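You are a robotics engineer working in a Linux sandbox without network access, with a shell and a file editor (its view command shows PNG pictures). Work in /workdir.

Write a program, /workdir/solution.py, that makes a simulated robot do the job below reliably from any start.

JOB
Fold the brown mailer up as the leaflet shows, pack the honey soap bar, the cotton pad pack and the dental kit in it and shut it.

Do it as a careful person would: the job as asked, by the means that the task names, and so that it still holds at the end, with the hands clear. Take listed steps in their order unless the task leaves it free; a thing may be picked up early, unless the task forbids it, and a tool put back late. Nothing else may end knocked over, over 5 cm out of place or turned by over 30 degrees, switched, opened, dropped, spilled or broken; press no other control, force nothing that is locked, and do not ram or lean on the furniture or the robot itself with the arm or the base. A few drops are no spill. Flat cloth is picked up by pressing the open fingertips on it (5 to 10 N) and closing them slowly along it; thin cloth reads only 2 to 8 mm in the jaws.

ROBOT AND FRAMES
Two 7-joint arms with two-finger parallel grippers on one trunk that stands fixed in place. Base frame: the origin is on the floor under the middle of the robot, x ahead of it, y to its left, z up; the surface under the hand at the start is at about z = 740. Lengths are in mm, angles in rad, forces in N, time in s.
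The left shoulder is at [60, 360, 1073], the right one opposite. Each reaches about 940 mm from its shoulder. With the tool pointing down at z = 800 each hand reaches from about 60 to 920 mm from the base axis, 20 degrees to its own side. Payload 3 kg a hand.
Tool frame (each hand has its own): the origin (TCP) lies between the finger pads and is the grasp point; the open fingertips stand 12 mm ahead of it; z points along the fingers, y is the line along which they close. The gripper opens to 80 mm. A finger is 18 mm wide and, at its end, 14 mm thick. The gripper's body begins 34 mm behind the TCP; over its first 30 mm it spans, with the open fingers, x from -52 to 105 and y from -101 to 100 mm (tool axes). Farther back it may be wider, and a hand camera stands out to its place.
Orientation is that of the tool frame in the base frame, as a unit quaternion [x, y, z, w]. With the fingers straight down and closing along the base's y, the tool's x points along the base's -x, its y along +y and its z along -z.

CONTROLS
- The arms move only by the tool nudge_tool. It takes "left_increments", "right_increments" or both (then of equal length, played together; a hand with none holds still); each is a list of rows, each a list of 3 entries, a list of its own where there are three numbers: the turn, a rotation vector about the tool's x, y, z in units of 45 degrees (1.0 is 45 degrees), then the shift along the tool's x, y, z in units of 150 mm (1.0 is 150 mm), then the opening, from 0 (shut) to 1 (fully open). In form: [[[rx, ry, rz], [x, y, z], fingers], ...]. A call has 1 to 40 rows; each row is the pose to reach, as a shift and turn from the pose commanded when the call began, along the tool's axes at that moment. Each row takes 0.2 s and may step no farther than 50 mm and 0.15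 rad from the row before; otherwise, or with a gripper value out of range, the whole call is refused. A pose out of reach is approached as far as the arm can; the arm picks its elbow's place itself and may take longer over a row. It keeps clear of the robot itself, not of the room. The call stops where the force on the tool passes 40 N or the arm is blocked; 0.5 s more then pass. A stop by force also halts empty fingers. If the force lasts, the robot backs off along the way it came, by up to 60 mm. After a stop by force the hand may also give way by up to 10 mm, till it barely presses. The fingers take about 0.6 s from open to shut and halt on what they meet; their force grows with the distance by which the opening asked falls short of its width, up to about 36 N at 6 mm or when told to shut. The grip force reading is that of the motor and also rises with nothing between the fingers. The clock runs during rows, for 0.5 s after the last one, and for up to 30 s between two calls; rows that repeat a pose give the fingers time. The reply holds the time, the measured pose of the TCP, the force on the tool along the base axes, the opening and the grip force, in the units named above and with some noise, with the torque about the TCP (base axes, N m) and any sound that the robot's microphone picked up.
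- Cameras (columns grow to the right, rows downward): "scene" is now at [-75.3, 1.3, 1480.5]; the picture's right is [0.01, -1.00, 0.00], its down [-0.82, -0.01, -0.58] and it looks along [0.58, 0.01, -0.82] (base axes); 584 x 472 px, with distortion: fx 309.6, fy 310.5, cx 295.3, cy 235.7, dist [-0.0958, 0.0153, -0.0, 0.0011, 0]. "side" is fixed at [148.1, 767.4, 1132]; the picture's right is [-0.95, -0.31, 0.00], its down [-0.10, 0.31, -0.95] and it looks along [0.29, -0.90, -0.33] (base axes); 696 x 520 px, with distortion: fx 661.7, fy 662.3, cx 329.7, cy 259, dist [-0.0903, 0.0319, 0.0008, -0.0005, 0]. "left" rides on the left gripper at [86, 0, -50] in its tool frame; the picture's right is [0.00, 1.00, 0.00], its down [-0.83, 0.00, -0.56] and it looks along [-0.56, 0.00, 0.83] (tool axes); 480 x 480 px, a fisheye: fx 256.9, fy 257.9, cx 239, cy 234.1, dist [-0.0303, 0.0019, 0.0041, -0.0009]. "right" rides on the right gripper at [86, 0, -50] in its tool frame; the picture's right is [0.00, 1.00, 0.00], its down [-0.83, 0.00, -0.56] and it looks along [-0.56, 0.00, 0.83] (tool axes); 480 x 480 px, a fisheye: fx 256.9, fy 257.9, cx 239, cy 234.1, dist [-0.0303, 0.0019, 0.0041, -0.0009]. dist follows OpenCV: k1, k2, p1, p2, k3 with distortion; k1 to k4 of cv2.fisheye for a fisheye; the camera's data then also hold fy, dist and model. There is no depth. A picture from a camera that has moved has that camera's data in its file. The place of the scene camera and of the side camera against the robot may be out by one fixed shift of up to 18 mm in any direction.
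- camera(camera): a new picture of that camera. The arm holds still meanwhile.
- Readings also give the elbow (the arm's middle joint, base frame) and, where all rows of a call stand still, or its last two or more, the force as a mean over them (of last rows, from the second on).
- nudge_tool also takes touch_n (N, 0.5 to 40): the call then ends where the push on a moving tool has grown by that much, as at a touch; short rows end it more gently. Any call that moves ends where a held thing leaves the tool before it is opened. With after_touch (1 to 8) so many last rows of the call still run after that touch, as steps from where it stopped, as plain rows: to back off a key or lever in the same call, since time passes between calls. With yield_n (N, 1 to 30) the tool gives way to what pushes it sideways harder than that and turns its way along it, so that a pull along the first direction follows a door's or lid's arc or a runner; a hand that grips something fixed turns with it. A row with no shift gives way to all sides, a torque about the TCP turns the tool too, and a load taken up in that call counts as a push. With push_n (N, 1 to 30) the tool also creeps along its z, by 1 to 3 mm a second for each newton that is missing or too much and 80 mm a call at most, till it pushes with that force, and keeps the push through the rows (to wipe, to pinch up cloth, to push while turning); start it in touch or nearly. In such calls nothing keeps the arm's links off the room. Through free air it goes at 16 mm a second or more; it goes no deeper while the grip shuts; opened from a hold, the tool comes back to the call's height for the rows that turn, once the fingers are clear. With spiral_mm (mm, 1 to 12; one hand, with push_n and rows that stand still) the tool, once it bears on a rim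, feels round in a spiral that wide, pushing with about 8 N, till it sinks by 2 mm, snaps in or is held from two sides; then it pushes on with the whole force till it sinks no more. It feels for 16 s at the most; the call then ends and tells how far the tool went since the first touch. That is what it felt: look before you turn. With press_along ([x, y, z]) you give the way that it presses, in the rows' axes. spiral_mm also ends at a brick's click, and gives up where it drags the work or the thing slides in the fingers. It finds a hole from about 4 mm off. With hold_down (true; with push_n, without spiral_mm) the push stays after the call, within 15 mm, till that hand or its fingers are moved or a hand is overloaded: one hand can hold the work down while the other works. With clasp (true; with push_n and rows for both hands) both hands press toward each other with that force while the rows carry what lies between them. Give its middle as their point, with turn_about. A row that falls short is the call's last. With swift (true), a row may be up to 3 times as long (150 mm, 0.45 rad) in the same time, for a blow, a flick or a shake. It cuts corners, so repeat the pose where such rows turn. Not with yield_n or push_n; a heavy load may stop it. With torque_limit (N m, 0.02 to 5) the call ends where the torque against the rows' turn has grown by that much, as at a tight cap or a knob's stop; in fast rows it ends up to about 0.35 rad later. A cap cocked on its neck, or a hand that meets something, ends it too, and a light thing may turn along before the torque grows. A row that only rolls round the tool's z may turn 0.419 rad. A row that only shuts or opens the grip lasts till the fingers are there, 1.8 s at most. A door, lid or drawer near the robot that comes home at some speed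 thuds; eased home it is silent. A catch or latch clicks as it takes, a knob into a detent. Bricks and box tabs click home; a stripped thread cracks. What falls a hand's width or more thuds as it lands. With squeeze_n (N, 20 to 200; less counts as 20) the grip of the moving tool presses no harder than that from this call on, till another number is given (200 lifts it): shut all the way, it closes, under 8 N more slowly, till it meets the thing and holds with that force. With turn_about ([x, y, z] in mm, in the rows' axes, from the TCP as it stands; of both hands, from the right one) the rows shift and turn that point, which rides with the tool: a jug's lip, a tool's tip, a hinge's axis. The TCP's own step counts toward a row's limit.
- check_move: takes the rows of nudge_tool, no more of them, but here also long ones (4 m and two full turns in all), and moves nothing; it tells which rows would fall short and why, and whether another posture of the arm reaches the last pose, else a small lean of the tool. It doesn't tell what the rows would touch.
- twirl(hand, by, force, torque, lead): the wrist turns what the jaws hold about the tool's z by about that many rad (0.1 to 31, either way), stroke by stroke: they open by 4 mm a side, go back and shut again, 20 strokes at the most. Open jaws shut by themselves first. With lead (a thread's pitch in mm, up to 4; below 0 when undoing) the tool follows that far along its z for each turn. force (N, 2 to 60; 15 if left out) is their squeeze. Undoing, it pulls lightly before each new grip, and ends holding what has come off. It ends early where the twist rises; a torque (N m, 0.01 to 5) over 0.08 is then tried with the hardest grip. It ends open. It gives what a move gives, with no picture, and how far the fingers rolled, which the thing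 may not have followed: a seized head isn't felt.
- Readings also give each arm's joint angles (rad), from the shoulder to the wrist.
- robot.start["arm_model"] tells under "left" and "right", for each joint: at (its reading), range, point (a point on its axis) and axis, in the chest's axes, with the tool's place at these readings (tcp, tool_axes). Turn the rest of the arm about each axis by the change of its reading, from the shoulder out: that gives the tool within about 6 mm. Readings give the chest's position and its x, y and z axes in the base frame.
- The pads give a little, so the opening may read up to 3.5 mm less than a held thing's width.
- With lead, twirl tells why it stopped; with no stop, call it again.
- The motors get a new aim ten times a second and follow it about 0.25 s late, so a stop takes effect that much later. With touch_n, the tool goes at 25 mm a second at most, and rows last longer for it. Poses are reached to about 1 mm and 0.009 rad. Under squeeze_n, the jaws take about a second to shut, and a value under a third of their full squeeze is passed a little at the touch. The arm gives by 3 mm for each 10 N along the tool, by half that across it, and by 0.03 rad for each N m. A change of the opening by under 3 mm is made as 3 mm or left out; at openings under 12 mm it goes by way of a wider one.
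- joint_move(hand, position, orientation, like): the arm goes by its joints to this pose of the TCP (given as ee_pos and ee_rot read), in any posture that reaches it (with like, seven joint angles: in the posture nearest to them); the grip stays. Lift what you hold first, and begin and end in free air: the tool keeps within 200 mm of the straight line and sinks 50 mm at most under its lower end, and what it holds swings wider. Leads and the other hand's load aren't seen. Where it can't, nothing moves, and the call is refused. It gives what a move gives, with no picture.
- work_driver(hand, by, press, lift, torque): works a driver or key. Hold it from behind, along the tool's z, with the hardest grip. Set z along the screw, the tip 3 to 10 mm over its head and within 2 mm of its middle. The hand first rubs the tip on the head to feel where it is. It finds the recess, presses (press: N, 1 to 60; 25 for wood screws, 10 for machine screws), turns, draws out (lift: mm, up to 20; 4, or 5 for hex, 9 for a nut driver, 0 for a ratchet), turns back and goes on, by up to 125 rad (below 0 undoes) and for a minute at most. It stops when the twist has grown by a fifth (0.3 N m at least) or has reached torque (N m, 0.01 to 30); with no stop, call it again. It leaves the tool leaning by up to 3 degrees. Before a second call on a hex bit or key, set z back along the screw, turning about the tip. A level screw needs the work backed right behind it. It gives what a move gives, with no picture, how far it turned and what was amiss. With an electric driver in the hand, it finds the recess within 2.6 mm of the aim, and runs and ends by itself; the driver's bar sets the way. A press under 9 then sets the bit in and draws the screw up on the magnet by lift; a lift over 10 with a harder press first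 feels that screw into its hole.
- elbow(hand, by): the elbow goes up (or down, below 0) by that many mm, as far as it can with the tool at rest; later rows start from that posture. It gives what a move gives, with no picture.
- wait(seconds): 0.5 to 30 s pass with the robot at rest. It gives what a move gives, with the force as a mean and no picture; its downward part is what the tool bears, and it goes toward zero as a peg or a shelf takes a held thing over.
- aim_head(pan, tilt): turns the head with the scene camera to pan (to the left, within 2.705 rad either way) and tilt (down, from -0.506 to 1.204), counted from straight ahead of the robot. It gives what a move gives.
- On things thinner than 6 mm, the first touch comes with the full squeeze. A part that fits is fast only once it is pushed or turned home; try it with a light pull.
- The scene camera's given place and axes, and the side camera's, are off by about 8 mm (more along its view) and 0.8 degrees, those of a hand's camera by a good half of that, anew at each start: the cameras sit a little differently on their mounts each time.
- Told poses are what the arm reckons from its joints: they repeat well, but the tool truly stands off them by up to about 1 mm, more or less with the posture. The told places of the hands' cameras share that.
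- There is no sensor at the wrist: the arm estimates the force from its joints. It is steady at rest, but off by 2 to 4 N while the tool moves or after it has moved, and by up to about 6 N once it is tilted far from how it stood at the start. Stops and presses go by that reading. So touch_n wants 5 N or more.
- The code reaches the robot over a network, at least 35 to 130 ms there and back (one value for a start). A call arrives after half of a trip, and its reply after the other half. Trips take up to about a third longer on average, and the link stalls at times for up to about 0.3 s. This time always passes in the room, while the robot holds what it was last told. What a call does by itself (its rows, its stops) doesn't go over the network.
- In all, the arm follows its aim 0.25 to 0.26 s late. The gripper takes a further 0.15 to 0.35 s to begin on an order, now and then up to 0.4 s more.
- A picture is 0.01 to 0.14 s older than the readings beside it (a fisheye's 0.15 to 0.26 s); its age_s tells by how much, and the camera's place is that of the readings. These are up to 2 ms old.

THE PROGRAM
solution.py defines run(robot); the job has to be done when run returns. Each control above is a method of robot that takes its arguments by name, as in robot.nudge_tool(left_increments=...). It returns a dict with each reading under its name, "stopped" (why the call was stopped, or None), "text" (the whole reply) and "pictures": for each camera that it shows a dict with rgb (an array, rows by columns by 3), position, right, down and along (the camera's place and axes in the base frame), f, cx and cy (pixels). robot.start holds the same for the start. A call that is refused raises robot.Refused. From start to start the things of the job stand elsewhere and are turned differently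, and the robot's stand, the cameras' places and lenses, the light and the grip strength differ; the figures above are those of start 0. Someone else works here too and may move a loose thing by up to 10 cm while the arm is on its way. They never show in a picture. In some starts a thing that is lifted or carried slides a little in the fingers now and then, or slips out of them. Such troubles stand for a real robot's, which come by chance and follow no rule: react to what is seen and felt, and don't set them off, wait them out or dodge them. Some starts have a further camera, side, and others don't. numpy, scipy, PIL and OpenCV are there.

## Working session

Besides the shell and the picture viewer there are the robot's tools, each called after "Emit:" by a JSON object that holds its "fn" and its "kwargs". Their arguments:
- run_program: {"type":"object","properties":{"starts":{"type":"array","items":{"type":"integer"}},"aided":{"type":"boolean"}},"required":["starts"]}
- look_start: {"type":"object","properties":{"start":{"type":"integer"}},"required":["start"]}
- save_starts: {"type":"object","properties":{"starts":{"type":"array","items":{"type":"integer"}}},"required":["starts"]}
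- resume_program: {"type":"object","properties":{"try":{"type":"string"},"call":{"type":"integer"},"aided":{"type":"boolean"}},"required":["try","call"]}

Start 0 reads:
clock: 0.0
left_ee_pos: [521.3, 256.4, 1082.2]
left_ee_rot: [0.0, 1.0, 0.0, 0.0]
left_wrist_force: [0.0, 0.0, 0.0]
left_torque: [0.0, -0.01, 0.0]
left_gripper_width: 79.9
left_grip_force: 0.1
left_joint angles: [0.103, -0.234, 0.112, 2.3, 0.03, 1.073, 0.197]
left_elbow: [66.2, 350.0, 1399.0]
right_ee_pos: [598.8, -184.9, 1019.7]
right_ee_rot: [-0.001, 1.0, 0.0, 0.0]
right_wrist_force: [-0.1, 0.0, 0.0]
right_torque: [0.02, -0.02, 0.0]
right_gripper_width: 79.9
right_grip_force: 0.1
right_joint angles: [0.225, 0.11, 0.091, 2.07, -0.012, 0.963, 0.321]
right_elbow: [170.9, -327.0, 1378.2]
chest position: [0.0, -0.1, 1073.0]
chest axes: [[1.0, 0.0, 0.0], [0.0, 1.0, 0.0], [0.0, 0.0, 1.0]]
head pan, tilt: [0.014, 0.956]
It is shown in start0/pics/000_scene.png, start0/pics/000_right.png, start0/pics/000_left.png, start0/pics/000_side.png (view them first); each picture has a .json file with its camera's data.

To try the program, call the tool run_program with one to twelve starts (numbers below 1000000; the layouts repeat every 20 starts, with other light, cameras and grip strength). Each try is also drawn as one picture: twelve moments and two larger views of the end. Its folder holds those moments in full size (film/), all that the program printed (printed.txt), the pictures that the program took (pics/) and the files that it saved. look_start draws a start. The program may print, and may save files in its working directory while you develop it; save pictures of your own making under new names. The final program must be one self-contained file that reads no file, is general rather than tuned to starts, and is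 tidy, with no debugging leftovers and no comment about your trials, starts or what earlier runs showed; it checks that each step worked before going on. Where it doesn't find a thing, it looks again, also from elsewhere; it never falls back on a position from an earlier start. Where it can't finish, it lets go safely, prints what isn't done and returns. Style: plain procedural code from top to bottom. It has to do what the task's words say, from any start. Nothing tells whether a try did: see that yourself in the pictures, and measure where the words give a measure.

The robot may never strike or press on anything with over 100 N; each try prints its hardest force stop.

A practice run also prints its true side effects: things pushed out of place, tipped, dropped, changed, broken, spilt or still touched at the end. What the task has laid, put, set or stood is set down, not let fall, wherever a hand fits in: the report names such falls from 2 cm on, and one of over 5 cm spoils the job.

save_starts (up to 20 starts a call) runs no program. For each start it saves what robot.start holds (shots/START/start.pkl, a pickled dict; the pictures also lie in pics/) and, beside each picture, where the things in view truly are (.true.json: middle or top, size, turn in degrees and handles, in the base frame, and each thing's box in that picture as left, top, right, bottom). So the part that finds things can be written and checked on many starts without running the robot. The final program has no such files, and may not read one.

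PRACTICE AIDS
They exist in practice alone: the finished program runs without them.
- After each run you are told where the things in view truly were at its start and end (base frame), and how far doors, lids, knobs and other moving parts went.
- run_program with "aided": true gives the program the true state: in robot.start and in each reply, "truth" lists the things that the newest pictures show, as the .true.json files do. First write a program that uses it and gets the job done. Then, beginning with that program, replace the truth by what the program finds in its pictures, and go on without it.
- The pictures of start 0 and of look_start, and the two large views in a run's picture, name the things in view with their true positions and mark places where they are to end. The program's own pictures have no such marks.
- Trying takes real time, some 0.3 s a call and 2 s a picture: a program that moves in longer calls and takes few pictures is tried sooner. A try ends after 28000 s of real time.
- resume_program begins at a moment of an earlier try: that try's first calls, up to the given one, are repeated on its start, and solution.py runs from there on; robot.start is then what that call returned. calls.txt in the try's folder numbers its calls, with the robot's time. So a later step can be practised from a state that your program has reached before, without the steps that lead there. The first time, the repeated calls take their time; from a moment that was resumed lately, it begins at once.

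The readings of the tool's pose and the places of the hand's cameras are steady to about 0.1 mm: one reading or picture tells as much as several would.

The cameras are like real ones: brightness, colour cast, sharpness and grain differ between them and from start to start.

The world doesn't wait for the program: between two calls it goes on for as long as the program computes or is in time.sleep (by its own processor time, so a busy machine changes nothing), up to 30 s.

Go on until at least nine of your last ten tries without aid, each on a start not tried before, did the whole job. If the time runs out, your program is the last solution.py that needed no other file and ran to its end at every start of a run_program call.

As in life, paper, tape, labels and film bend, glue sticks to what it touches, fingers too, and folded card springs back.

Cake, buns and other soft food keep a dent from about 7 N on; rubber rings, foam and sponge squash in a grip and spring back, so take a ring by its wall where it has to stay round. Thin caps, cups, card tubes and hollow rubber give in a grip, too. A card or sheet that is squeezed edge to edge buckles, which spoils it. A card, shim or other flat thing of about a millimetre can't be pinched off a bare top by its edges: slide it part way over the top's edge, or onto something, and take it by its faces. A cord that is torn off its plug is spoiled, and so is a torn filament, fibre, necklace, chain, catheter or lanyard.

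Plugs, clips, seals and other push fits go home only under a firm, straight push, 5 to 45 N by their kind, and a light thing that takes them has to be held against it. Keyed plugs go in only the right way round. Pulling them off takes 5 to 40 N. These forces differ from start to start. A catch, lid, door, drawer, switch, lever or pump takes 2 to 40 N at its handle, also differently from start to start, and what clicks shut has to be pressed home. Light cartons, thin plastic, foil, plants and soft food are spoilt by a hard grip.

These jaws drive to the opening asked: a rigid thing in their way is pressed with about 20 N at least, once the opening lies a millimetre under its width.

```bash
cd /workdir; ls -laR . | head -50; nproc; free -g; python3 -c "import cv2, numpy, scipy; print(cv2.__version__, numpy.__version__, scipy.__version__)"; for f in start0/pics/*.json; do echo $f; cat $f; echo; done
```

```text
.:
total 16
drwxr-xr-x  4 agent agent 4096 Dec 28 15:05 .
drwxr-xr-x 22 root  root  4096 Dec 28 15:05 ..
drwxr-xr-x  2 agent agent 4096 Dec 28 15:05 pics
drwxr-xr-x  3 agent agent 4096 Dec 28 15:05 start0

./pics:
total 8
drwxr-xr-x 2 agent agent 4096 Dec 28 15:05 .
drwxr-xr-x 4 agent agent 4096 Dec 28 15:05 ..

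./start0:
total 12
drwxr-xr-x 3 agent agent 4096 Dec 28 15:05 .
drwxr-xr-x 4 agent agent 4096 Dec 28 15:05 ..
drwxr-xr-x 2 agent agent 4096 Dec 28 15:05 pics

./start0/pics:
total 1636
drwxr-xr-x 2 agent agent   4096 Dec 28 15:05 .
drwxr-xr-x 3 agent agent   4096 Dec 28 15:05 ..
-rw-r--r-- 1 agent agent    271 Jan  1  1970 000_left.json
-rw-r--r-- 1 agent agent 380835 Jan  1  1970 000_left.png
-rw-r--r-- 1 agent agent    269 Jan  1  1970 000_right.json
-rw-r--r-- 1 agent agent 316914 Jan  1  1970 000_right.png
-rw-r--r-- 1 agent agent    269 Jan  1  1970 000_scene.json
-rw-r--r-- 1 agent agent 389339 Jan  1  1970 000_scene.png
-rw-r--r-- 1 agent agent    275 Jan  1  1970 000_side.json
-rw-r--r-- 1 agent agent 556753 Jan  1  1970 000_side.png
2
               total        used        free      shared  buff/cache   available
Mem:               3           0           3           0           0           3
Swap:              0           0           0
4.12.0 2.3.5 1.16.1
start0/pics/000_left.json
{"position": [435.4, 257.0, 1132.3], "right": [-0.0005, 1.0, -0.0001], "down": [0.8264, 0.0005, 0.5631], "along": [0.5631, 0.0002, -0.8264], "f": 256.9, "cx": 239.0, "cy": 234.1, "fy": 257.9, "dist": [-0.0303, 0.0019, 0.0041, -0.0009], "model": "fisheye", "age_s": 0.223}
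start0/pics/000_right.json
{"position": [513.3, -185.7, 1070.0], "right": [-0.0025, 1.0, -0.0004], "down": [0.827, 0.0023, 0.5622], "along": [0.5622, 0.001, -0.8271], "f": 256.9, "cx": 239.0, "cy": 234.1, "fy": 257.9, "dist": [-0.0303, 0.0019, 0.0041, -0.0009], "model": "fisheye", "age_s": 0.23}
start0/pics/000_scene.json
{"position": [-75.3, 1.3, 1480.5], "right": [0.0146, -0.9999, 0.0], "down": [-0.8174, -0.0119, -0.576], "along": [0.5759, 0.0084, -0.8174], "f": 309.6, "cx": 295.3, "cy": 235.7, "fy": 310.5, "dist": [-0.0958, 0.0153, -0.0, 0.0011, 0], "model": "radial", "age_s": 0.038}
start0/pics/000_side.json
{"position": [148.1, 767.4, 1132.0], "right": [-0.9501, -0.3118, 0.0], "down": [-0.1019, 0.3104, -0.9451], "along": [0.2947, -0.898, -0.3267], "f": 661.7, "cx": 329.7, "cy": 259.0, "fy": 662.3, "dist": [-0.0903, 0.0319, 0.0008, -0.0005, 0], "model": "radial", "age_s": 0.087}
```

View /workdir/start0/pics/000_scene.png

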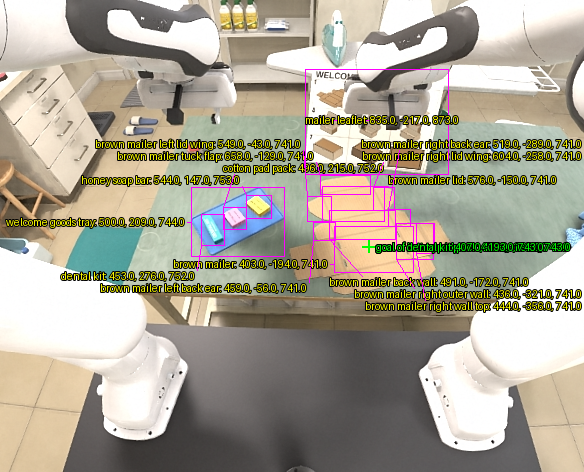

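View /workdir/start0/pics/000_right.png

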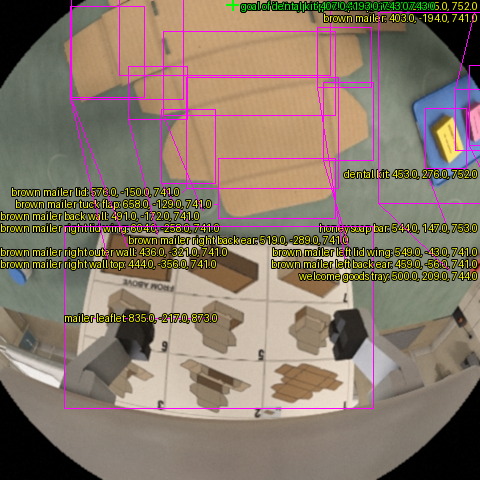

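View /workdir/start0/pics/000_left.png

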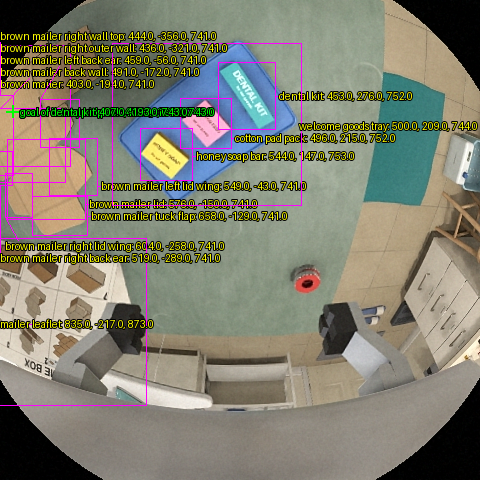

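View /workdir/start0/pics/000_side.png

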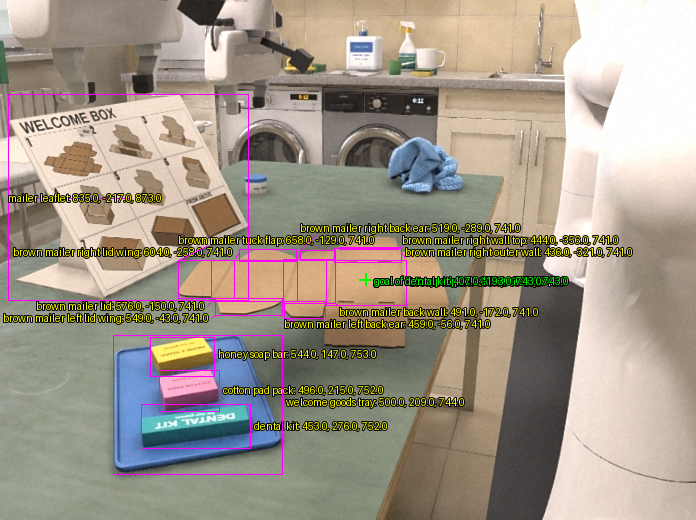

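Emit:
{"fn": "save_starts", "kwargs": {"starts": [0,1,2,3,4,5,6,7,8,9,10,11,12,13,14,15,16,17,18,19]}}

```text
shots/0: start.pkl, pics/000_scene.true.json, pics/000_right.true.json, pics/000_left.true.json, pics/000_side.true.json
shots/1: start.pkl, pics/000_scene.true.json, pics/000_right.true.json, pics/000_left.true.json, pics/000_side.true.json
shots/2: start.pkl, pics/000_scene.true.json, pics/000_right.true.json, pics/000_left.true.json, pics/000_side.true.json
shots/3: start.pkl, pics/000_scene.true.json, pics/000_right.true.json, pics/000_left.true.json, pics/000_side.true.json
shots/4: start.pkl, pics/000_scene.true.json, pics/000_right.true.json, pics/000_left.true.json, pics/000_side.true.json
shots/5: start.pkl, pics/000_scene.true.json, pics/000_right.true.json, pics/000_left.true.json, pics/000_side.true.json
shots/6: start.pkl, pics/000_scene.true.json, pics/000_right.true.json, pics/000_left.true.json, pics/000_side.true.json
shots/7: start.pkl, pics/000_scene.true.json, pics/000_right.true.json, pics/000_left.true.json, pics/000_side.true.json
shots/8: start.pkl, pics/000_scene.true.json, pics/000_right.true.json, pics/000_left.true.json, pics/000_side.true.json
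shots/9: start.pkl, pics/000_scene.true.json, pics/000_right.true.json, pics/000_left.true.json, pics/000_side.true.json
shots/10: start.pkl, pics/000_scene.true.json, pics/000_right.true.json, pics/000_left.true.json, pics/000_side.true.json
shots/11: start.pkl, pics/000_scene.true.json, pics/000_right.true.json, pics/000_left.true.json, pics/000_side.true.json
shots/12: start.pkl, pics/000_scene.true.json, pics/000_right.true.json, pics/000_left.true.json, pics/000_side.true.json
shots/13: start.pkl, pics/000_scene.true.json, pics/000_right.true.json, pics/000_left.true.json, pics/000_side.true.json
shots/14: start.pkl, pics/000_scene.true.json, pics/000_right.true.json, pics/000_left.true.json, pics/000_side.true.json
shots/15: start.pkl, pics/000_scene.true.json, pics/000_right.true.json, pics/000_left.true.json, pics/000_side.true.json
shots/16: start.pkl, pics/000_scene.true.json, pics/000_right.true.json, pics/000_left.true.json, pics/000_side.true.json
shots/17: start.pkl, pics/000_scene.true.json, pics/000_right.true.json, pics/000_left.true.json, pics/000_side.true.json
shots/18: start.pkl, pics/000_scene.true.json, pics/000_right.true.json, pics/000_left.true.json, pics/000_side.true.json
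shots/19: start.pkl, pics/000_scene.true.json, pics/000_right.true.json, pics/000_left.true.json, pics/000_side.true.json
```

```bash
cd /workdir; ls -R . | head -80
```

```text
.:
pics
shots
start0

./pics:

./shots:
0
1
10
11
12
13
14
15
16
17
18
19
2
3
4
5
6
7
8
9

./shots/0:
pics
start.pkl

./shots/0/pics:
000_left.json
000_left.png
000_left.true.json
000_right.json
000_right.png
000_right.true.json
000_scene.json
000_scene.png
000_scene.true.json
000_side.json
000_side.png
000_side.true.json

./shots/1:
pics
start.pkl

./shots/1/pics:
000_left.json
000_left.png
000_left.true.json
000_right.json
000_right.png
000_right.true.json
000_scene.json
000_scene.png
000_scene.true.json
000_side.json
000_side.png
000_side.true.json

./shots/10:
pics
start.pkl

./shots/10/pics:
000_left.json
000_left.png
000_left.true.json
000_right.json
000_right.png
000_right.true.json
000_scene.json
000_scene.png
000_scene.true.json
000_side.json
```

```bash
cd /workdir; cat shots/0/pics/000_scene.true.json; echo; python3 -c "
import pickle
d=pickle.load(open('shots/0/start.pkl','rb'))
for k,v in d.items():
    if k=='pictures':
        for c,p in v.items(): print(c,{a:(b if a!='rgb' else b.shape) for a,b in p.items()})
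    else: print(k,v)
"
```

```text
{"time_s": 0.0, "things": [{"name": "brown mailer", "centre": [403.0, -194.0, 741.0], "size": [196.0, 115.0, 3.0], "yaw": -76.0, "tilt": 0, "foot_top_z": [740.0, 743.0], "box": [334, 226, 413, 272]}, {"name": "honey soap bar", "centre": [544.0, 147.0, 753.0], "size": [66.0, 44.0, 18.0], "yaw": 45.0, "tilt": 0, "foot_top_z": [744.0, 762.0], "box": [246, 195, 271, 218]}, {"name": "brown mailer inside", "top": [407.0, -193.0, 743.0], "size": [152.0, 88.0], "yaw": -76.0}, {"name": "cotton pad pack", "centre": [496.0, 215.0, 752.0], "size": [58.0, 46.0, 17.0], "yaw": 38.0, "tilt": 0, "foot_top_z": [744.0, 761.0], "box": [223, 207, 246, 229]}, {"name": "dental kit", "centre": [453.0, 276.0, 752.0], "size": [105.0, 28.0, 17.0], "yaw": 32.0, "tilt": 0, "foot_top_z": [744.0, 761.0], "box": [201, 214, 224, 245]}, {"name": "brown mailer lid", "centre": [576.0, -150.0, 741.0], "moves": "turns", "axis": [0.25, -0.97, 0.0], "pivot": [522.0, -164.0, 741.0], "now": -0.0, "shut_open": [90.0, 0.0], "box": [322, 186, 384, 221]}, {"name": "brown mailer right lid wing", "centre": [604.0, -258.0, 741.0], "handles": [[621.0, -278.0, 741.0]], "moves": "turns", "axis": [-0.97, -0.25, 0.0], "pivot": [596.0, -235.0, 741.0], "now": 0.0, "shut_open": [90.0, 0.0], "box": [373, 187, 394, 210]}, {"name": "brown mailer tuck flap", "centre": [658.0, -129.0, 741.0], "handles": [[679.0, -124.0, 741.0]], "moves": "turns", "axis": [0.25, -0.97, 0.0], "pivot": [630.0, -137.0, 741.0], "now": -0.0, "shut_open": [90.0, 0.0], "box": [320, 175, 370, 194]}, {"name": "brown mailer back wall", "centre": [491.0, -172.0, 741.0], "moves": "turns", "axis": [0.25, -0.97, 0.0], "pivot": [459.0, -180.0, 741.0], "now": -0.0, "shut_open": [90.0, 0.0], "box": [329, 210, 395, 239]}, {"name":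 "mailer leaflet", "centre": [835.0, -217.0, 873.0], "size": [420.0, 193.0, 265.0], "yaw": -96.0, "tilt": 0, "foot_top_z": [740.0, 1005.0], "box": [305, 69, 448, 174]}, {"name": "brown mailer right back ear", "centre": [519.0, -289.0, 741.0], "handles": [[520.0, -310.0, 741.0]], "moves": "turns", "axis": [-0.97, -0.25, 0.0], "pivot": [515.0, -264.0, 741.0], "now": 0.0, "shut_open": [90.0, 0.0], "box": [388, 209, 410, 226]}, {"name": "brown mailer left lid wing", "centre": [549.0, -43.0, 741.0], "handles": [[554.0, -17.0, 741.0]], "moves": "turns", "axis": [0.97, 0.25, 0.0], "pivot": [553.0, -66.0, 741.0], "now": 0.0, "shut_open": [90.0, 0.0], "box": [307, 196, 331, 221]}, {"name": "brown mailer left back ear", "centre": [459.0, -56.0, 741.0], "handles": [[451.0, -37.0, 741.0]], "moves": "turns", "axis": [0.97, 0.25, 0.0], "pivot": [468.0, -80.0, 741.0], "now": 0.0, "shut_open": [90.0, 0.0], "box": [313, 222, 335, 240]}, {"name": "welcome goods tray", "centre": [500.0, 209.0, 744.0], "size": [160.0, 250.0, 8.0], "yaw": 35.0, "tilt": 0, "foot_top_z": [740.0, 748.0], "box": [191, 187, 284, 256]}, {"name": "brown mailer right outer wall", "centre": [436.0, -321.0, 741.0], "moves": "turns", "axis": [-0.97, -0.25, 0.0], "pivot": [428.0, -290.0, 741.0], "now": -0.0, "shut_open": [90.0, 0.0], "box": [396, 223, 433, 259]}, {"name": "brown mailer right wall top", "centre": [444.0, -356.0, 741.0], "moves": "turns", "axis": [-0.97, -0.25, 0.0], "pivot": [444.0, -353.0, 741.0], "now": 0.0, "shut_open": [90.0, 0.0], "box": [416, 223, 434, 253]}]}
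stopped None
text clock: 0.0
left_ee_pos: [521.3, 256.4, 1082.2]
left_ee_rot: [0.0, 1.0, 0.0, 0.0]
left_wrist_force: [0.0, 0.0, 0.0]
left_torque: [0.0, -0.01, 0.0]
left_gripper_width: 79.9
left_grip_force: 0.1
left_joint angles: [0.103, -0.234, 0.112, 2.3, 0.03, 1.073, 0.197]
left_elbow: [66.2, 350.0, 1399.0]
right_ee_pos: [598.8, -184.9, 1019.7]
right_ee_rot: [-0.001, 1.0, 0.0, 0.0]
right_wrist_force: [-0.1, 0.0, 0.0]
right_torque: [0.02, -0.02, 0.0]
right_gripper_width: 79.9
right_grip_force: 0.1
right_joint angles: [0.225, 0.11, 0.091, 2.07, -0.012, 0.963, 0.321]
right_elbow: [170.9, -327.0, 1378.2]
chest position: [0.0, -0.1, 1073.0]
chest axes: [[1.0, 0.0, 0.0], [0.0, 1.0, 0.0], [0.0, 0.0, 1.0]]
head pan, tilt: [0.014, 0.956]
clock 0.0
left_ee_pos [521.3, 256.4, 1082.2]
left_ee_rot [0.0, 1.0, 0.0, 0.0]
left_wrist_force [0.0, 0.0, 0.0]
left_torque [0.0, -0.01, 0.0]
left_gripper_width 79.9
left_grip_force 0.1
left_joint angles [0.103, -0.234, 0.112, 2.3, 0.03, 1.073, 0.197]
left_elbow [66.2, 350.0, 1399.0]
right_ee_pos [598.8, -184.9, 1019.7]
right_ee_rot [-0.001, 1.0, 0.0, 0.0]
right_wrist_force [-0.1, 0.0, 0.0]
right_torque [0.02, -0.02, 0.0]
right_gripper_width 79.9
right_grip_force 0.1
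right_joint angles [0.225, 0.11, 0.091, 2.07, -0.012, 0.963, 0.321]
right_elbow [170.9, -327.0, 1378.2]
chest position [0.0, -0.1, 1073.0]
chest axes [[1.0, 0.0, 0.0], [0.0, 1.0, 0.0], [0.0, 0.0, 1.0]]
head pan, tilt [0.014, 0.956]
scene {'position': array([-7.5300e+01,  1.3000e+00,  1.4805e+03]), 'right': array([ 0.0146, -0.9999,  0.    ]), 'down': array([-0.8174, -0.0119, -0.576 ]), 'along': array([ 0.5759,  0.0084, -0.8174]), 'f': 309.6, 'cx': 295.3, 'cy': 235.7, 'fy': 310.5, 'dist': array([-0.0958,  0.0153, -0.    ,  0.0011,  0.    ]), 'model': 'radial', 'age_s': 0.038, 'rgb': (472, 584, 3)}
right {'position': array([ 513.3, -185.7, 1070. ]), 'right': array([-2.5e-03,  1.0e+00, -4.0e-04]), 'down': array([0.827 , 0.0023, 0.5622]), 'along': array([ 0.5622,  0.001 , -0.8271]), 'f': 256.9, 'cx': 239.0, 'cy': 234.1, 'fy': 257.9, 'dist': array([-0.0303,  0.0019,  0.0041, -0.0009]), 'model': 'fisheye', 'age_s': 0.23, 'rgb': (480, 480, 3)}
left {'position': array([ 435.4,  257. , 1132.3]), 'right': array([-5.e-04,  1.e+00, -1.e-04]), 'down': array([8.264e-01, 5.000e-04, 5.631e-01]), 'along': array([ 5.631e-01,  2.000e-04, -8.264e-01]), 'f': 256.9, 'cx': 239.0, 'cy': 234.1, 'fy': 257.9, 'dist': array([-0.0303,  0.0019,  0.0041, -0.0009]), 'model': 'fisheye', 'age_s': 0.223, 'rgb': (480, 480, 3)}
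side {'position': array([ 148.1,  767.4, 1132. ]), 'right': array([-0.9501, -0.3118,  0.    ]), 'down': array([-0.1019,  0.3104, -0.9451]), 'along': array([ 0.2947, -0.898 , -0.3267]), 'f': 661.7, 'cx': 329.7, 'cy': 259.0, 'fy': 662.3, 'dist': array([-0.0903,  0.0319,  0.0008, -0.0005,  0.    ]), 'model': 'radial', 'age_s': 0.087, 'rgb': (520, 696, 3)}
arm_model {'left': {'at': [0.10367, -0.2337, 0.11118, 2.29982, 0.0295, 1.07355, 0.19792], 'range': [[-2.86234, 2.86234], [-1.72788, 1.72788], [-2.86234, 2.86234], [0.10472, 3.03687], [-2.86234, 2.86234], [-0.57596, 3.12414], [-3.64774, 2.07694]], 'point': [[60.0, 360.0, 0.0], [60.0, 360.0, 0.0], [-12.8, 367.6, 307.4], [65.6, 350.2, 326.4], [434.7, 273.7, 216.0], [434.7, 273.7, 216.0], [521.0, 256.3, 109.1]], 'axis': [[0.0, 0.0, -1.0], [0.1036, 0.9946, 0.0], [0.2304, -0.024, -0.9728], [0.2103, 0.9773, 0.0257], [-0.8621, 0.173, 0.4764], [0.1967, 0.9805, -0.0002], [-0.0008, 0.0003, 1.0]], 'slides': [False, False, False, False, False, False, False], 'tcp': [521.1, 256.3, 9.1], 'tool_axes': [[-1.0, 0.0, -0.0008], [0.0, 1.0, -0.0003], [0.0008, -0.0003, -1.0]]}, 'right': {'at': [0.22567, 0.10908, 0.09093, 2.06996, -0.01292, 0.96325, 0.32166], 'range': [[-2.86234, 2.86234], [-1.72788, 1.72788], [-2.86234, 2.86234], [0.10472, 3.03687], [-2.86234, 2.86234], [-0.57596, 3.12414], [-3.64774, 2.07694]], 'point': [[60.0, -360.0, 0.0], [60.0, -360.0, 0.0], [93.5, -352.3, 314.1], [171.5, -326.7, 305.2], [515.4, -212.7, 153.6], [515.4, -212.7, 153.6], [598.8, -184.8, 46.6]], 'axis': [[0.0, 0.0, 1.0], [-0.2238, 0.9746, 0.0], [0.1061, 0.0244, 0.9941], [-0.3108, 0.9504, 0.0099], [0.7785, 0.2605, -0.5711], [-0.3178, 0.9482, -0.0007], [0.0, -0.0007, -1.0]], 'slides': [False, False, False, False, False, False, False], 'tcp': [598.8, -184.9, -53.4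], 'tool_axes': [[-1.0, -0.0018, 0.0001], [-0.0018, 1.0, -0.0007], [0.0, -0.0007, -1.0]]}}
```

```bash
cd /workdir; python3 -c "
from PIL import Image
for g in range(2):
    W=Image.new('RGB',(4*480,3*330))
    for i in range(10):
        im=Image.open(f'shots/{g*10+i}/pics/000_scene.png'); print(im.size)
        w,h=im.size
        W.paste(im.crop((w//2-240,20,w//2+240,350)),((i%4)*480,(i//4)*330))
    W.save(f'pics/scenes{g}.png')
"; pip list 2>/dev/null
```

```text
(584, 472)
(584, 472)
(584, 472)
(584, 472)
(584, 472)
(584, 472)
(584, 472)
(584, 472)
(584, 472)
(584, 472)
(584, 472)
(584, 472)
(584, 472)
(584, 472)
(584, 472)
(584, 472)
(584, 472)
(584, 472)
(584, 472)
(584, 472)
```

View /workdir/pics/scenes0.png

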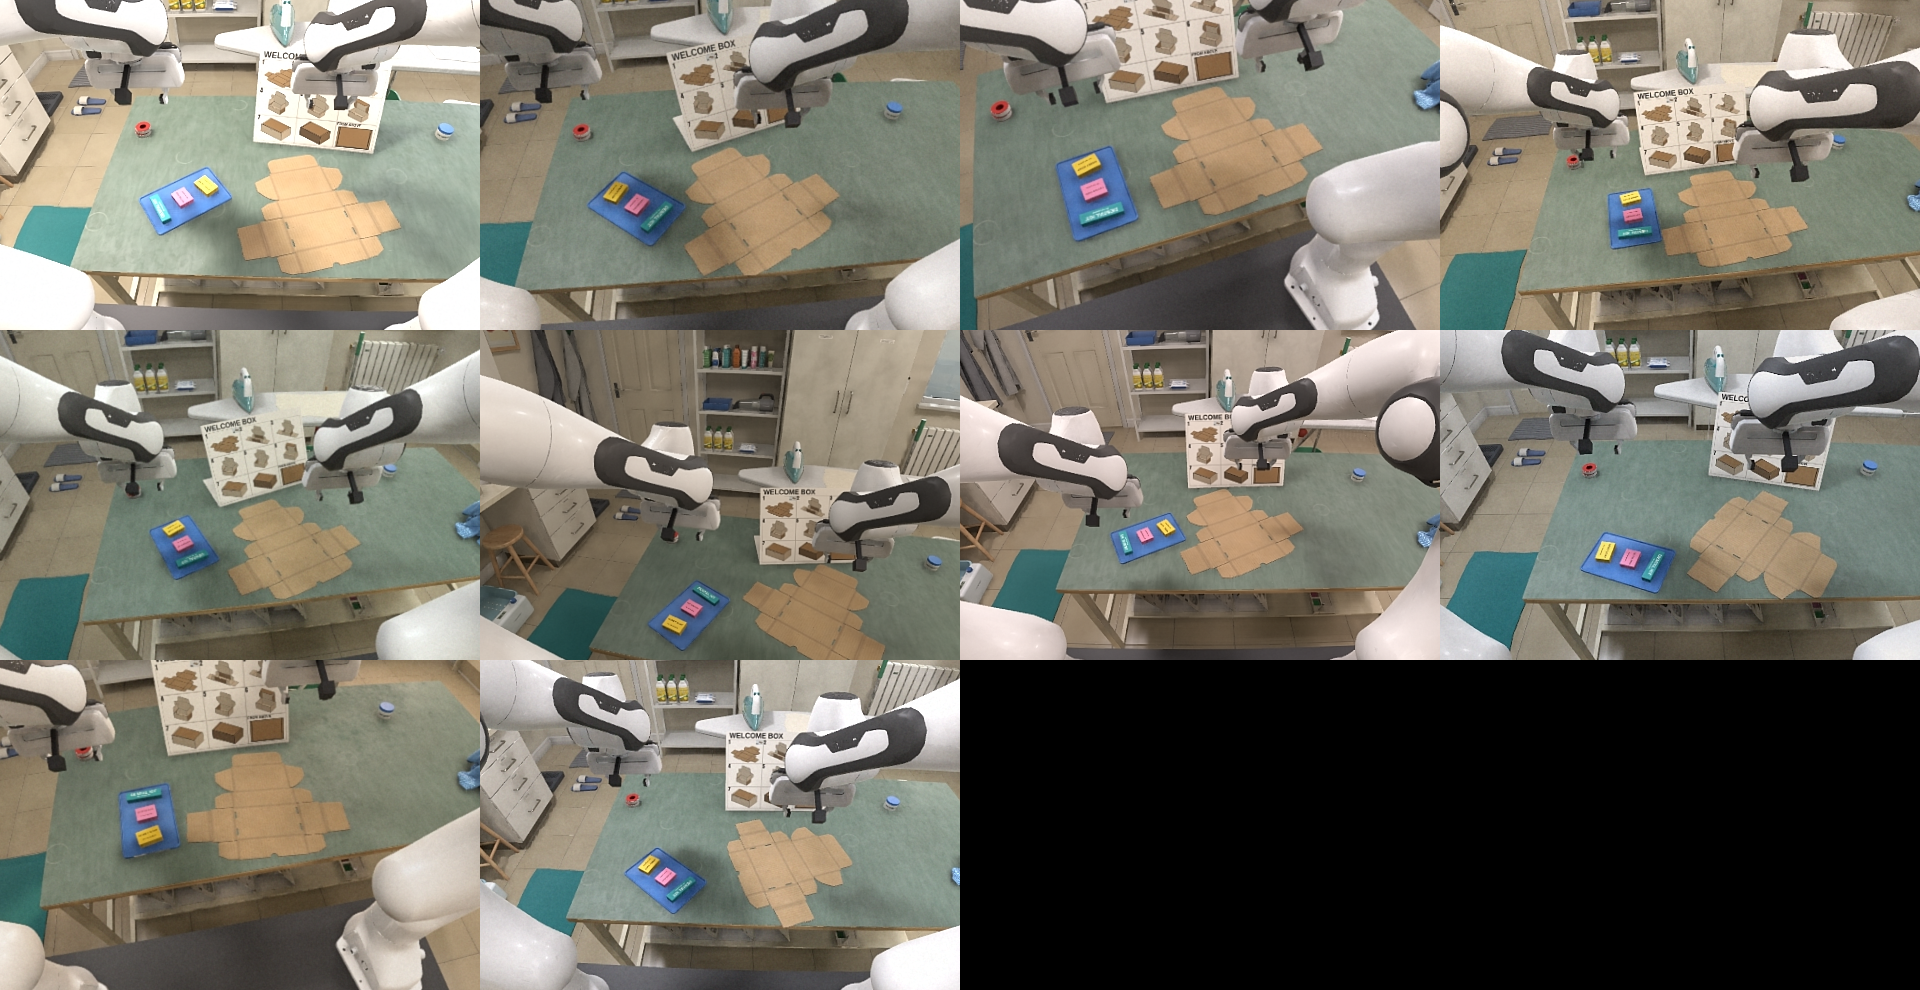

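View /workdir/pics/scenes1.png

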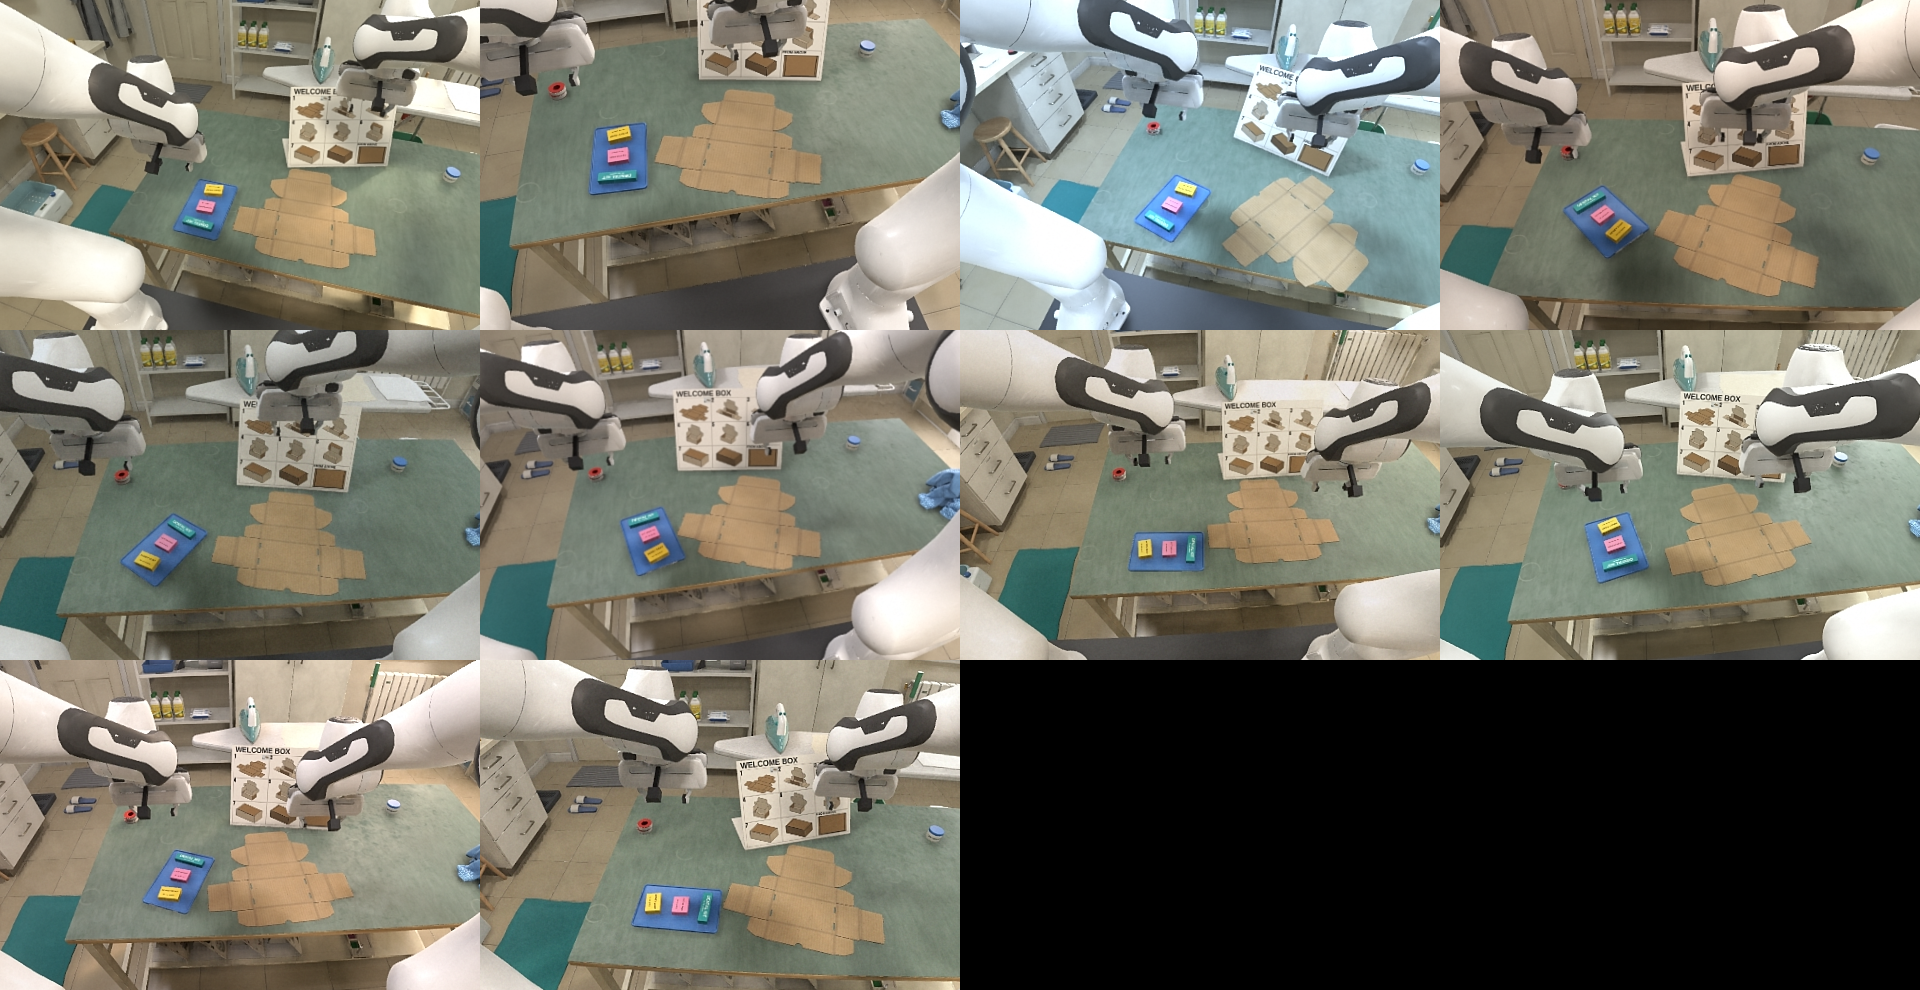

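```bash
cd /workdir; python3 -c "
import json,glob
for s in range(20):
    T={}
    for f in glob.glob(f'shots/{s}/pics/*.true.json'):
        for t in json.load(open(f))['things']: T[t['name']]=t
    def g(n):
        t=T.get(n)
        return (t['centre'][:2],t['size'],t['yaw']) if t else None
    print(s,'M',g('brown mailer'),'L',g('mailer leaflet')[::2],'T',g('welcome goods tray')[::2])
    print('    ',g('honey soap bar'),g('cotton pad pack'),g('dental kit'))
names=set()
for f in glob.glob(f'shots/*/pics/*.true.json'):
    for t in json.load(open(f))['things']: names.add(t['name'])
print(sorted(names))
"
```

```text
0 M ([403.0, -194.0], [196.0, 115.0, 3.0], -76.0) L ([835.0, -217.0], -96.0) T ([500.0, 209.0], 35.0)
     ([544.0, 147.0], [66.0, 44.0, 18.0], 45.0) ([496.0, 215.0], [58.0, 46.0, 17.0], 38.0) ([453.0, 276.0], [105.0, 28.0, 17.0], 32.0)Traceback (most recent call last):
  File "<string>", line 10, in <module>
    print(s,'M',g('brown mailer'),'L',g('mailer leaflet')[::2],'T',g('welcome goods tray')[::2])
                                      ~~~~~~~~~~~~~~~~~~~^^^^^
TypeError: 'NoneType' object is not subscriptable
```

```bash
cd /workdir; python3 -c "
import json,glob
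for s in range(20):
    T={}
    for f in glob.glob(f'shots/{s}/pics/*.true.json'):
        for t in json.load(open(f))['things']: T[t['name']]=t
    def g(n):
        t=T.get(n)
        return (t['centre'],t['size'],t['yaw']) if t else (None,)*3
    print(s,'M',g('brown mailer'),'L',g('mailer leaflet')[::2],'T',g('welcome goods tray')[::2], 'lid', T.get('brown mailer lid',{}).get('centre'))
    print('    ',g('honey soap bar')[1:],g('cotton pad pack')[1:],g('dental kit')[1:], T.get('brown mailer inside',{}).get('size'))
names=set()
for f in glob.glob(f'shots/*/pics/*.true.json'):
    for t in json.load(open(f))['things']: names.add(t['name'])
print(sorted(names))
"
```

```text
0 M ([403.0, -194.0, 741.0], [196.0, 115.0, 3.0], -76.0) L ([835.0, -217.0, 873.0], -96.0) T ([500.0, 209.0, 744.0], 35.0) lid [576.0, -150.0, 741.0]
     ([66.0, 44.0, 18.0], 45.0) ([58.0, 46.0, 17.0], 38.0) ([105.0, 28.0, 17.0], 32.0) [152.0, 88.0]
1 M ([409.0, -166.0, 741.0], [196.0, 115.0, 3.0], -62.0) L (None, None) T ([487.0, 200.0, 744.0], 142.0) lid [567.0, -83.0, 741.0]
     ([66.0, 44.0, 18.0], 152.0) ([58.0, 46.0, 17.0], 145.0) ([105.0, 28.0, 17.0], 139.0) [152.0, 88.0]
2 M ([403.0, -296.0, 741.0], [196.0, 115.0, 3.0], -85.0) L (None, None) T ([439.0, 83.0, 744.0], 94.0) lid None
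     ([66.0, 44.0, 18.0], 104.0) ([58.0, 46.0, 17.0], 98.0) ([105.0, 28.0, 17.0], 92.0) [152.0, 88.0]
3 M ([557.0, -254.0, 741.0], [196.0, 115.0, 3.0], -83.0) L (None, None) T ([650.0, 74.0, 744.0], 95.0) lid None
     ([66.0, 44.0, 18.0], 105.0) ([58.0, 46.0, 17.0], 99.0) ([105.0, 28.0, 17.0], 93.0) [152.0, 88.0]
4 M ([509.0, -272.0, 741.0], [196.0, 115.0, 3.0], -71.0) L (None, None) T ([607.0, 108.0, 744.0], 114.0) lid None
     ([66.0, 44.0, 18.0], 124.0) ([58.0, 46.0, 17.0], 117.0) ([105.0, 28.0, 17.0], 111.0) [152.0, 88.0]
5 M ([519.0, -173.0, 741.0], [196.0, 115.0, 3.0], -116.0) L (None, None) T (None, None) lid [679.0, -252.0, 741.0]
     ([66.0, 44.0, 18.0], -107.0) ([58.0, 46.0, 17.0], -113.0) ([105.0, 28.0, 17.0], -119.0) [152.0, 88.0]
6 M ([553.0, -140.0, 741.0], [196.0, 115.0, 3.0], -65.0) L (None, None) T ([574.0, 218.0, 744.0], 26.0) lid [714.0, -64.0, 741.0]
     ([66.0, 44.0, 18.0], 36.0) ([58.0, 46.0, 17.0], 29.0) ([105.0, 28.0, 17.0], 24.0) [152.0, 88.0]
7 M ([587.0, -199.0, 741.0], [196.0, 115.0, 3.0], 142.0) L (None, None) T ([482.0, 159.0, 744.0], 161.0) lid [477.0, -340.0, 741.0]
     ([66.0, 44.0, 18.0], 171.0) ([58.0, 46.0, 17.0], 164.0) ([105.0, 28.0, 17.0], 158.0) [152.0, 88.0]
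8 M ([452.0, -193.0, 741.0], [196.0, 115.0, 3.0], -95.0) L (None, None) T ([530.0, 152.0, 744.0], -87.0) lid [630.0, -209.0, 741.0]
     ([66.0, 44.0, 18.0], -77.0) ([58.0, 46.0, 17.0], -83.0) ([105.0, 28.0, 17.0], -89.0) [152.0, 88.0]
9 M ([530.0, -153.0, 741.0], [196.0, 115.0, 3.0], -162.0) L (None, None) T ([464.0, 206.0, 744.0], 142.0) lid [585.0, -323.0, 741.0]
     ([66.0, 44.0, 18.0], 152.0) ([58.0, 46.0, 17.0], 145.0) ([105.0, 28.0, 17.0], 140.0) [152.0, 88.0]
10 M ([471.0, -48.0, 741.0], [196.0, 115.0, 3.0], -88.0) L ([913.0, -124.0, 873.0], -74.0) T ([483.0, 299.0, 744.0], 89.0) lid [650.0, -43.0, 741.0]
     ([66.0, 44.0, 18.0], 99.0) ([58.0, 46.0, 17.0], 92.0) ([105.0, 28.0, 17.0], 86.0) [152.0, 88.0]
11 M ([511.0, -179.0, 741.0], [196.0, 115.0, 3.0], -110.0) L (None, None) T (None, None) lid [679.0, -241.0, 741.0]
     ([66.0, 44.0, 18.0], 97.0) ([58.0, 46.0, 17.0], 90.0) ([105.0, 28.0, 17.0], 84.0) [152.0, 88.0]
12 M ([475.0, -120.0, 741.0], [196.0, 115.0, 3.0], 143.0) L (None, None) T ([432.0, 251.0, 744.0], 72.0) lid None
     ([66.0, 44.0, 18.0], 82.0) ([58.0, 46.0, 17.0], 75.0) ([105.0, 28.0, 17.0], 69.0) [152.0, 88.0]
13 M ([430.0, -127.0, 741.0], [196.0, 115.0, 3.0], -110.0) L (None, None) T ([514.0, 267.0, 744.0], -44.0) lid [598.0, -188.0, 741.0]
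     ([66.0, 44.0, 18.0], -34.0) ([58.0, 46.0, 17.0], -41.0) ([105.0, 28.0, 17.0], -47.0) [152.0, 88.0]
14 M ([459.0, -182.0, 741.0], [196.0, 115.0, 3.0], -101.0) L ([864.0, -258.0, 873.0], -99.0) T ([518.0, 206.0, 744.0], -128.0) lid [634.0, -216.0, 741.0]
     ([66.0, 44.0, 18.0], -118.0) ([58.0, 46.0, 17.0], -124.0) ([105.0, 28.0, 17.0], -130.0) [152.0, 88.0]
15 M ([509.0, -188.0, 741.0], [196.0, 115.0, 3.0], -111.0) L (None, None) T ([545.0, 136.0, 744.0], -74.0) lid [676.0, -252.0, 741.0]
     ([66.0, 44.0, 18.0], -64.0) ([58.0, 46.0, 17.0], -71.0) ([105.0, 28.0, 17.0], -77.0) [152.0, 88.0]
16 M ([506.0, -288.0, 741.0], [196.0, 115.0, 3.0], -90.0) L (None, None) T ([452.0, 90.0, 744.0], 177.0) lid None
     ([66.0, 44.0, 18.0], -173.0) ([58.0, 46.0, 17.0], 180.0) ([105.0, 28.0, 17.0], 174.0) [152.0, 88.0]
17 M ([493.0, -246.0, 741.0], [196.0, 115.0, 3.0], -80.0) L (None, None) T ([537.0, 153.0, 744.0], 105.0) lid None
     ([66.0, 44.0, 18.0], 115.0) ([58.0, 46.0, 17.0], 109.0) ([105.0, 28.0, 17.0], 103.0) [152.0, 88.0]
18 M ([505.0, -161.0, 741.0], [196.0, 115.0, 3.0], -86.0) L (None, None) T ([571.0, 170.0, 744.0], -109.0) lid [683.0, -147.0, 741.0]
     ([66.0, 44.0, 18.0], -99.0) ([58.0, 46.0, 17.0], -106.0) ([105.0, 28.0, 17.0], -112.0) [152.0, 88.0]
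19 M ([499.0, -199.0, 741.0], [196.0, 115.0, 3.0], -103.0) L ([910.0, -198.0, 873.0], -73.0) T ([494.0, 174.0, 744.0], 177.0) lid [673.0, -238.0, 741.0]
     ([66.0, 44.0, 18.0], -173.0) ([58.0, 46.0, 17.0], -179.0) ([105.0, 28.0, 17.0], 175.0) [152.0, 88.0]
['brown mailer', 'brown mailer back wall', 'brown mailer front wall', 'brown mailer inside', 'brown mailer left back ear', 'brown mailer left front ear', 'brown mailer left inner wall', 'brown mailer left lid wing', 'brown mailer left outer wall', 'brown mailer left wall top', 'brown mailer lid', 'brown mailer right back ear', 'brown mailer right front ear', 'brown mailer right inner wall', 'brown mailer right lid wing', 'brown mailer right outer wall', 'brown mailer right wall top', 'brown mailer tuck flap', 'cotton pad pack', 'dental kit', 'honey soap bar', 'mailer leaflet', 'welcome goods tray']
```

```bash
cd /workdir; mkdir -p dev; cat > dev/geom_truth.py <<'E'
import json,glob,numpy as np
from collections import defaultdict
acc=defaultdict(list)
for s in range(20):
    T={}
    for f in glob.glob(f'shots/{s}/pics/*.true.json'):
        for t in json.load(open(f))['things']: T[t['name']]=t
    m=T['brown mailer']; a=np.radians(m['yaw']); c=np.array(m['centre'])
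    R=np.array([[np.cos(a),np.sin(a),0],[-np.sin(a),np.cos(a),0],[0,0,1]])
    for n,t in T.items():
        if 'pivot' in t:
            acc[n].append(np.r_[R@(t['pivot']-c),R@(t['centre']-c),R@t['axis'],t['shut_open'],t['now'],R@(t.get('handles',[c])[0]-c)])
np.set_printoptions(precision=1,suppress=True,linewidth=200)
for n,v in sorted(acc.items()):
    v=np.array(v); print(f'{n[13:]:18s}',len(v),v.mean(0), v.std(0).max().round(1))
E
python3 dev/geom_truth.py
python3 -c "
from PIL import Image
im=Image.open('shots/0/pics/000_side.png').crop((0,80,260,320)).resize((1040,960),Image.LANCZOS); im.save('pics/leaf0.png')"; ls shots/*/pics/*side.png | wc -l
```

```text
back wall          19 [-0.1 57.4  0.  -0.1 90.1  0.   1.  -0.   0.  90.   0.   0.   0.   0.   0. ] 0.5
front wall         13 [ -0.2 -57.6   0.   -0.1 -90.    0.   -1.    0.    0.   90.    0.    0.    0.    0.    0. ] 0.7
left back ear      14 [ -95.1   90.7    0.  -120.5   88.5    0.     0.     1.     0.    90.     0.     0.  -140.4   84.7    0. ] 0.5
left front ear     6 [ -95.3  -90.7    0.  -120.8  -88.6    0.     0.     1.     0.    90.     0.     0.  -140.8  -84.6    0. ] 0.9
left inner wall    7 [-170.3    0.1    0.  -202.2    0.3    0.     0.     1.     0.    90.     0.     0.  -226.5    0.1    0. ] 1.3
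left lid wing      7 [ -87.2  176.9    0.  -111.4  178.6    0.    -0.     1.     0.    90.     0.     0.  -135.2  189.9    0. ] 0.8
left outer wall    10 [ -98.3    0.1    0.  -131.     0.3    0.     0.     1.     0.    90.     0.     0.     0.     0.     0. ] 0.5
left wall top      7 [-163.2    0.3    0.  -167.1    0.3    0.     0.     1.     0.    90.     0.     0.     0.     0.     0. ] 1.1
lid                14 [ -0.  122.4   0.   -0.  178.6   0.    1.   -0.    0.   90.    0.    0.    0.    0.    0. ] 0.8
right back ear     19 [ 94.8  90.6   0.  120.4  88.5   0.   -0.   -1.    0.   90.    0.    0.  140.4  84.6   0. ] 0.8
right front ear    13 [ 94.6 -91.1   0.  120.3 -88.9   0.   -0.   -1.    0.   90.    0.    0.  140.2 -85.    0. ] 0.9
right inner wall   11 [170.    0.2   0.  202.    0.    0.    0.   -1.    0.   90.    0.    0.  226.1   0.1   0. ] 1.0
right lid wing     17 [ 86.9 176.7   0.  111.  178.7   0.    0.   -1.    0.   90.    0.    0.  135.  190.3   0. ] 0.9
right outer wall   17 [ 98.4  -0.2   0.  130.9  -0.1   0.   -0.   -1.    0.   90.    0.    0.    0.    0.    0. ] 0.9
right wall top     16 [163.3  -0.1   0.  166.8   0.1   0.    0.   -1.    0.   90.    0.    0.    0.    0.    0. ] 1.0
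tuck flap          8 [ -0.  233.9   0.   -0.1 263.2   0.    1.    0.    0.   90.    0.    0.   -0.1 284.3   0. ] 1.1
20
```

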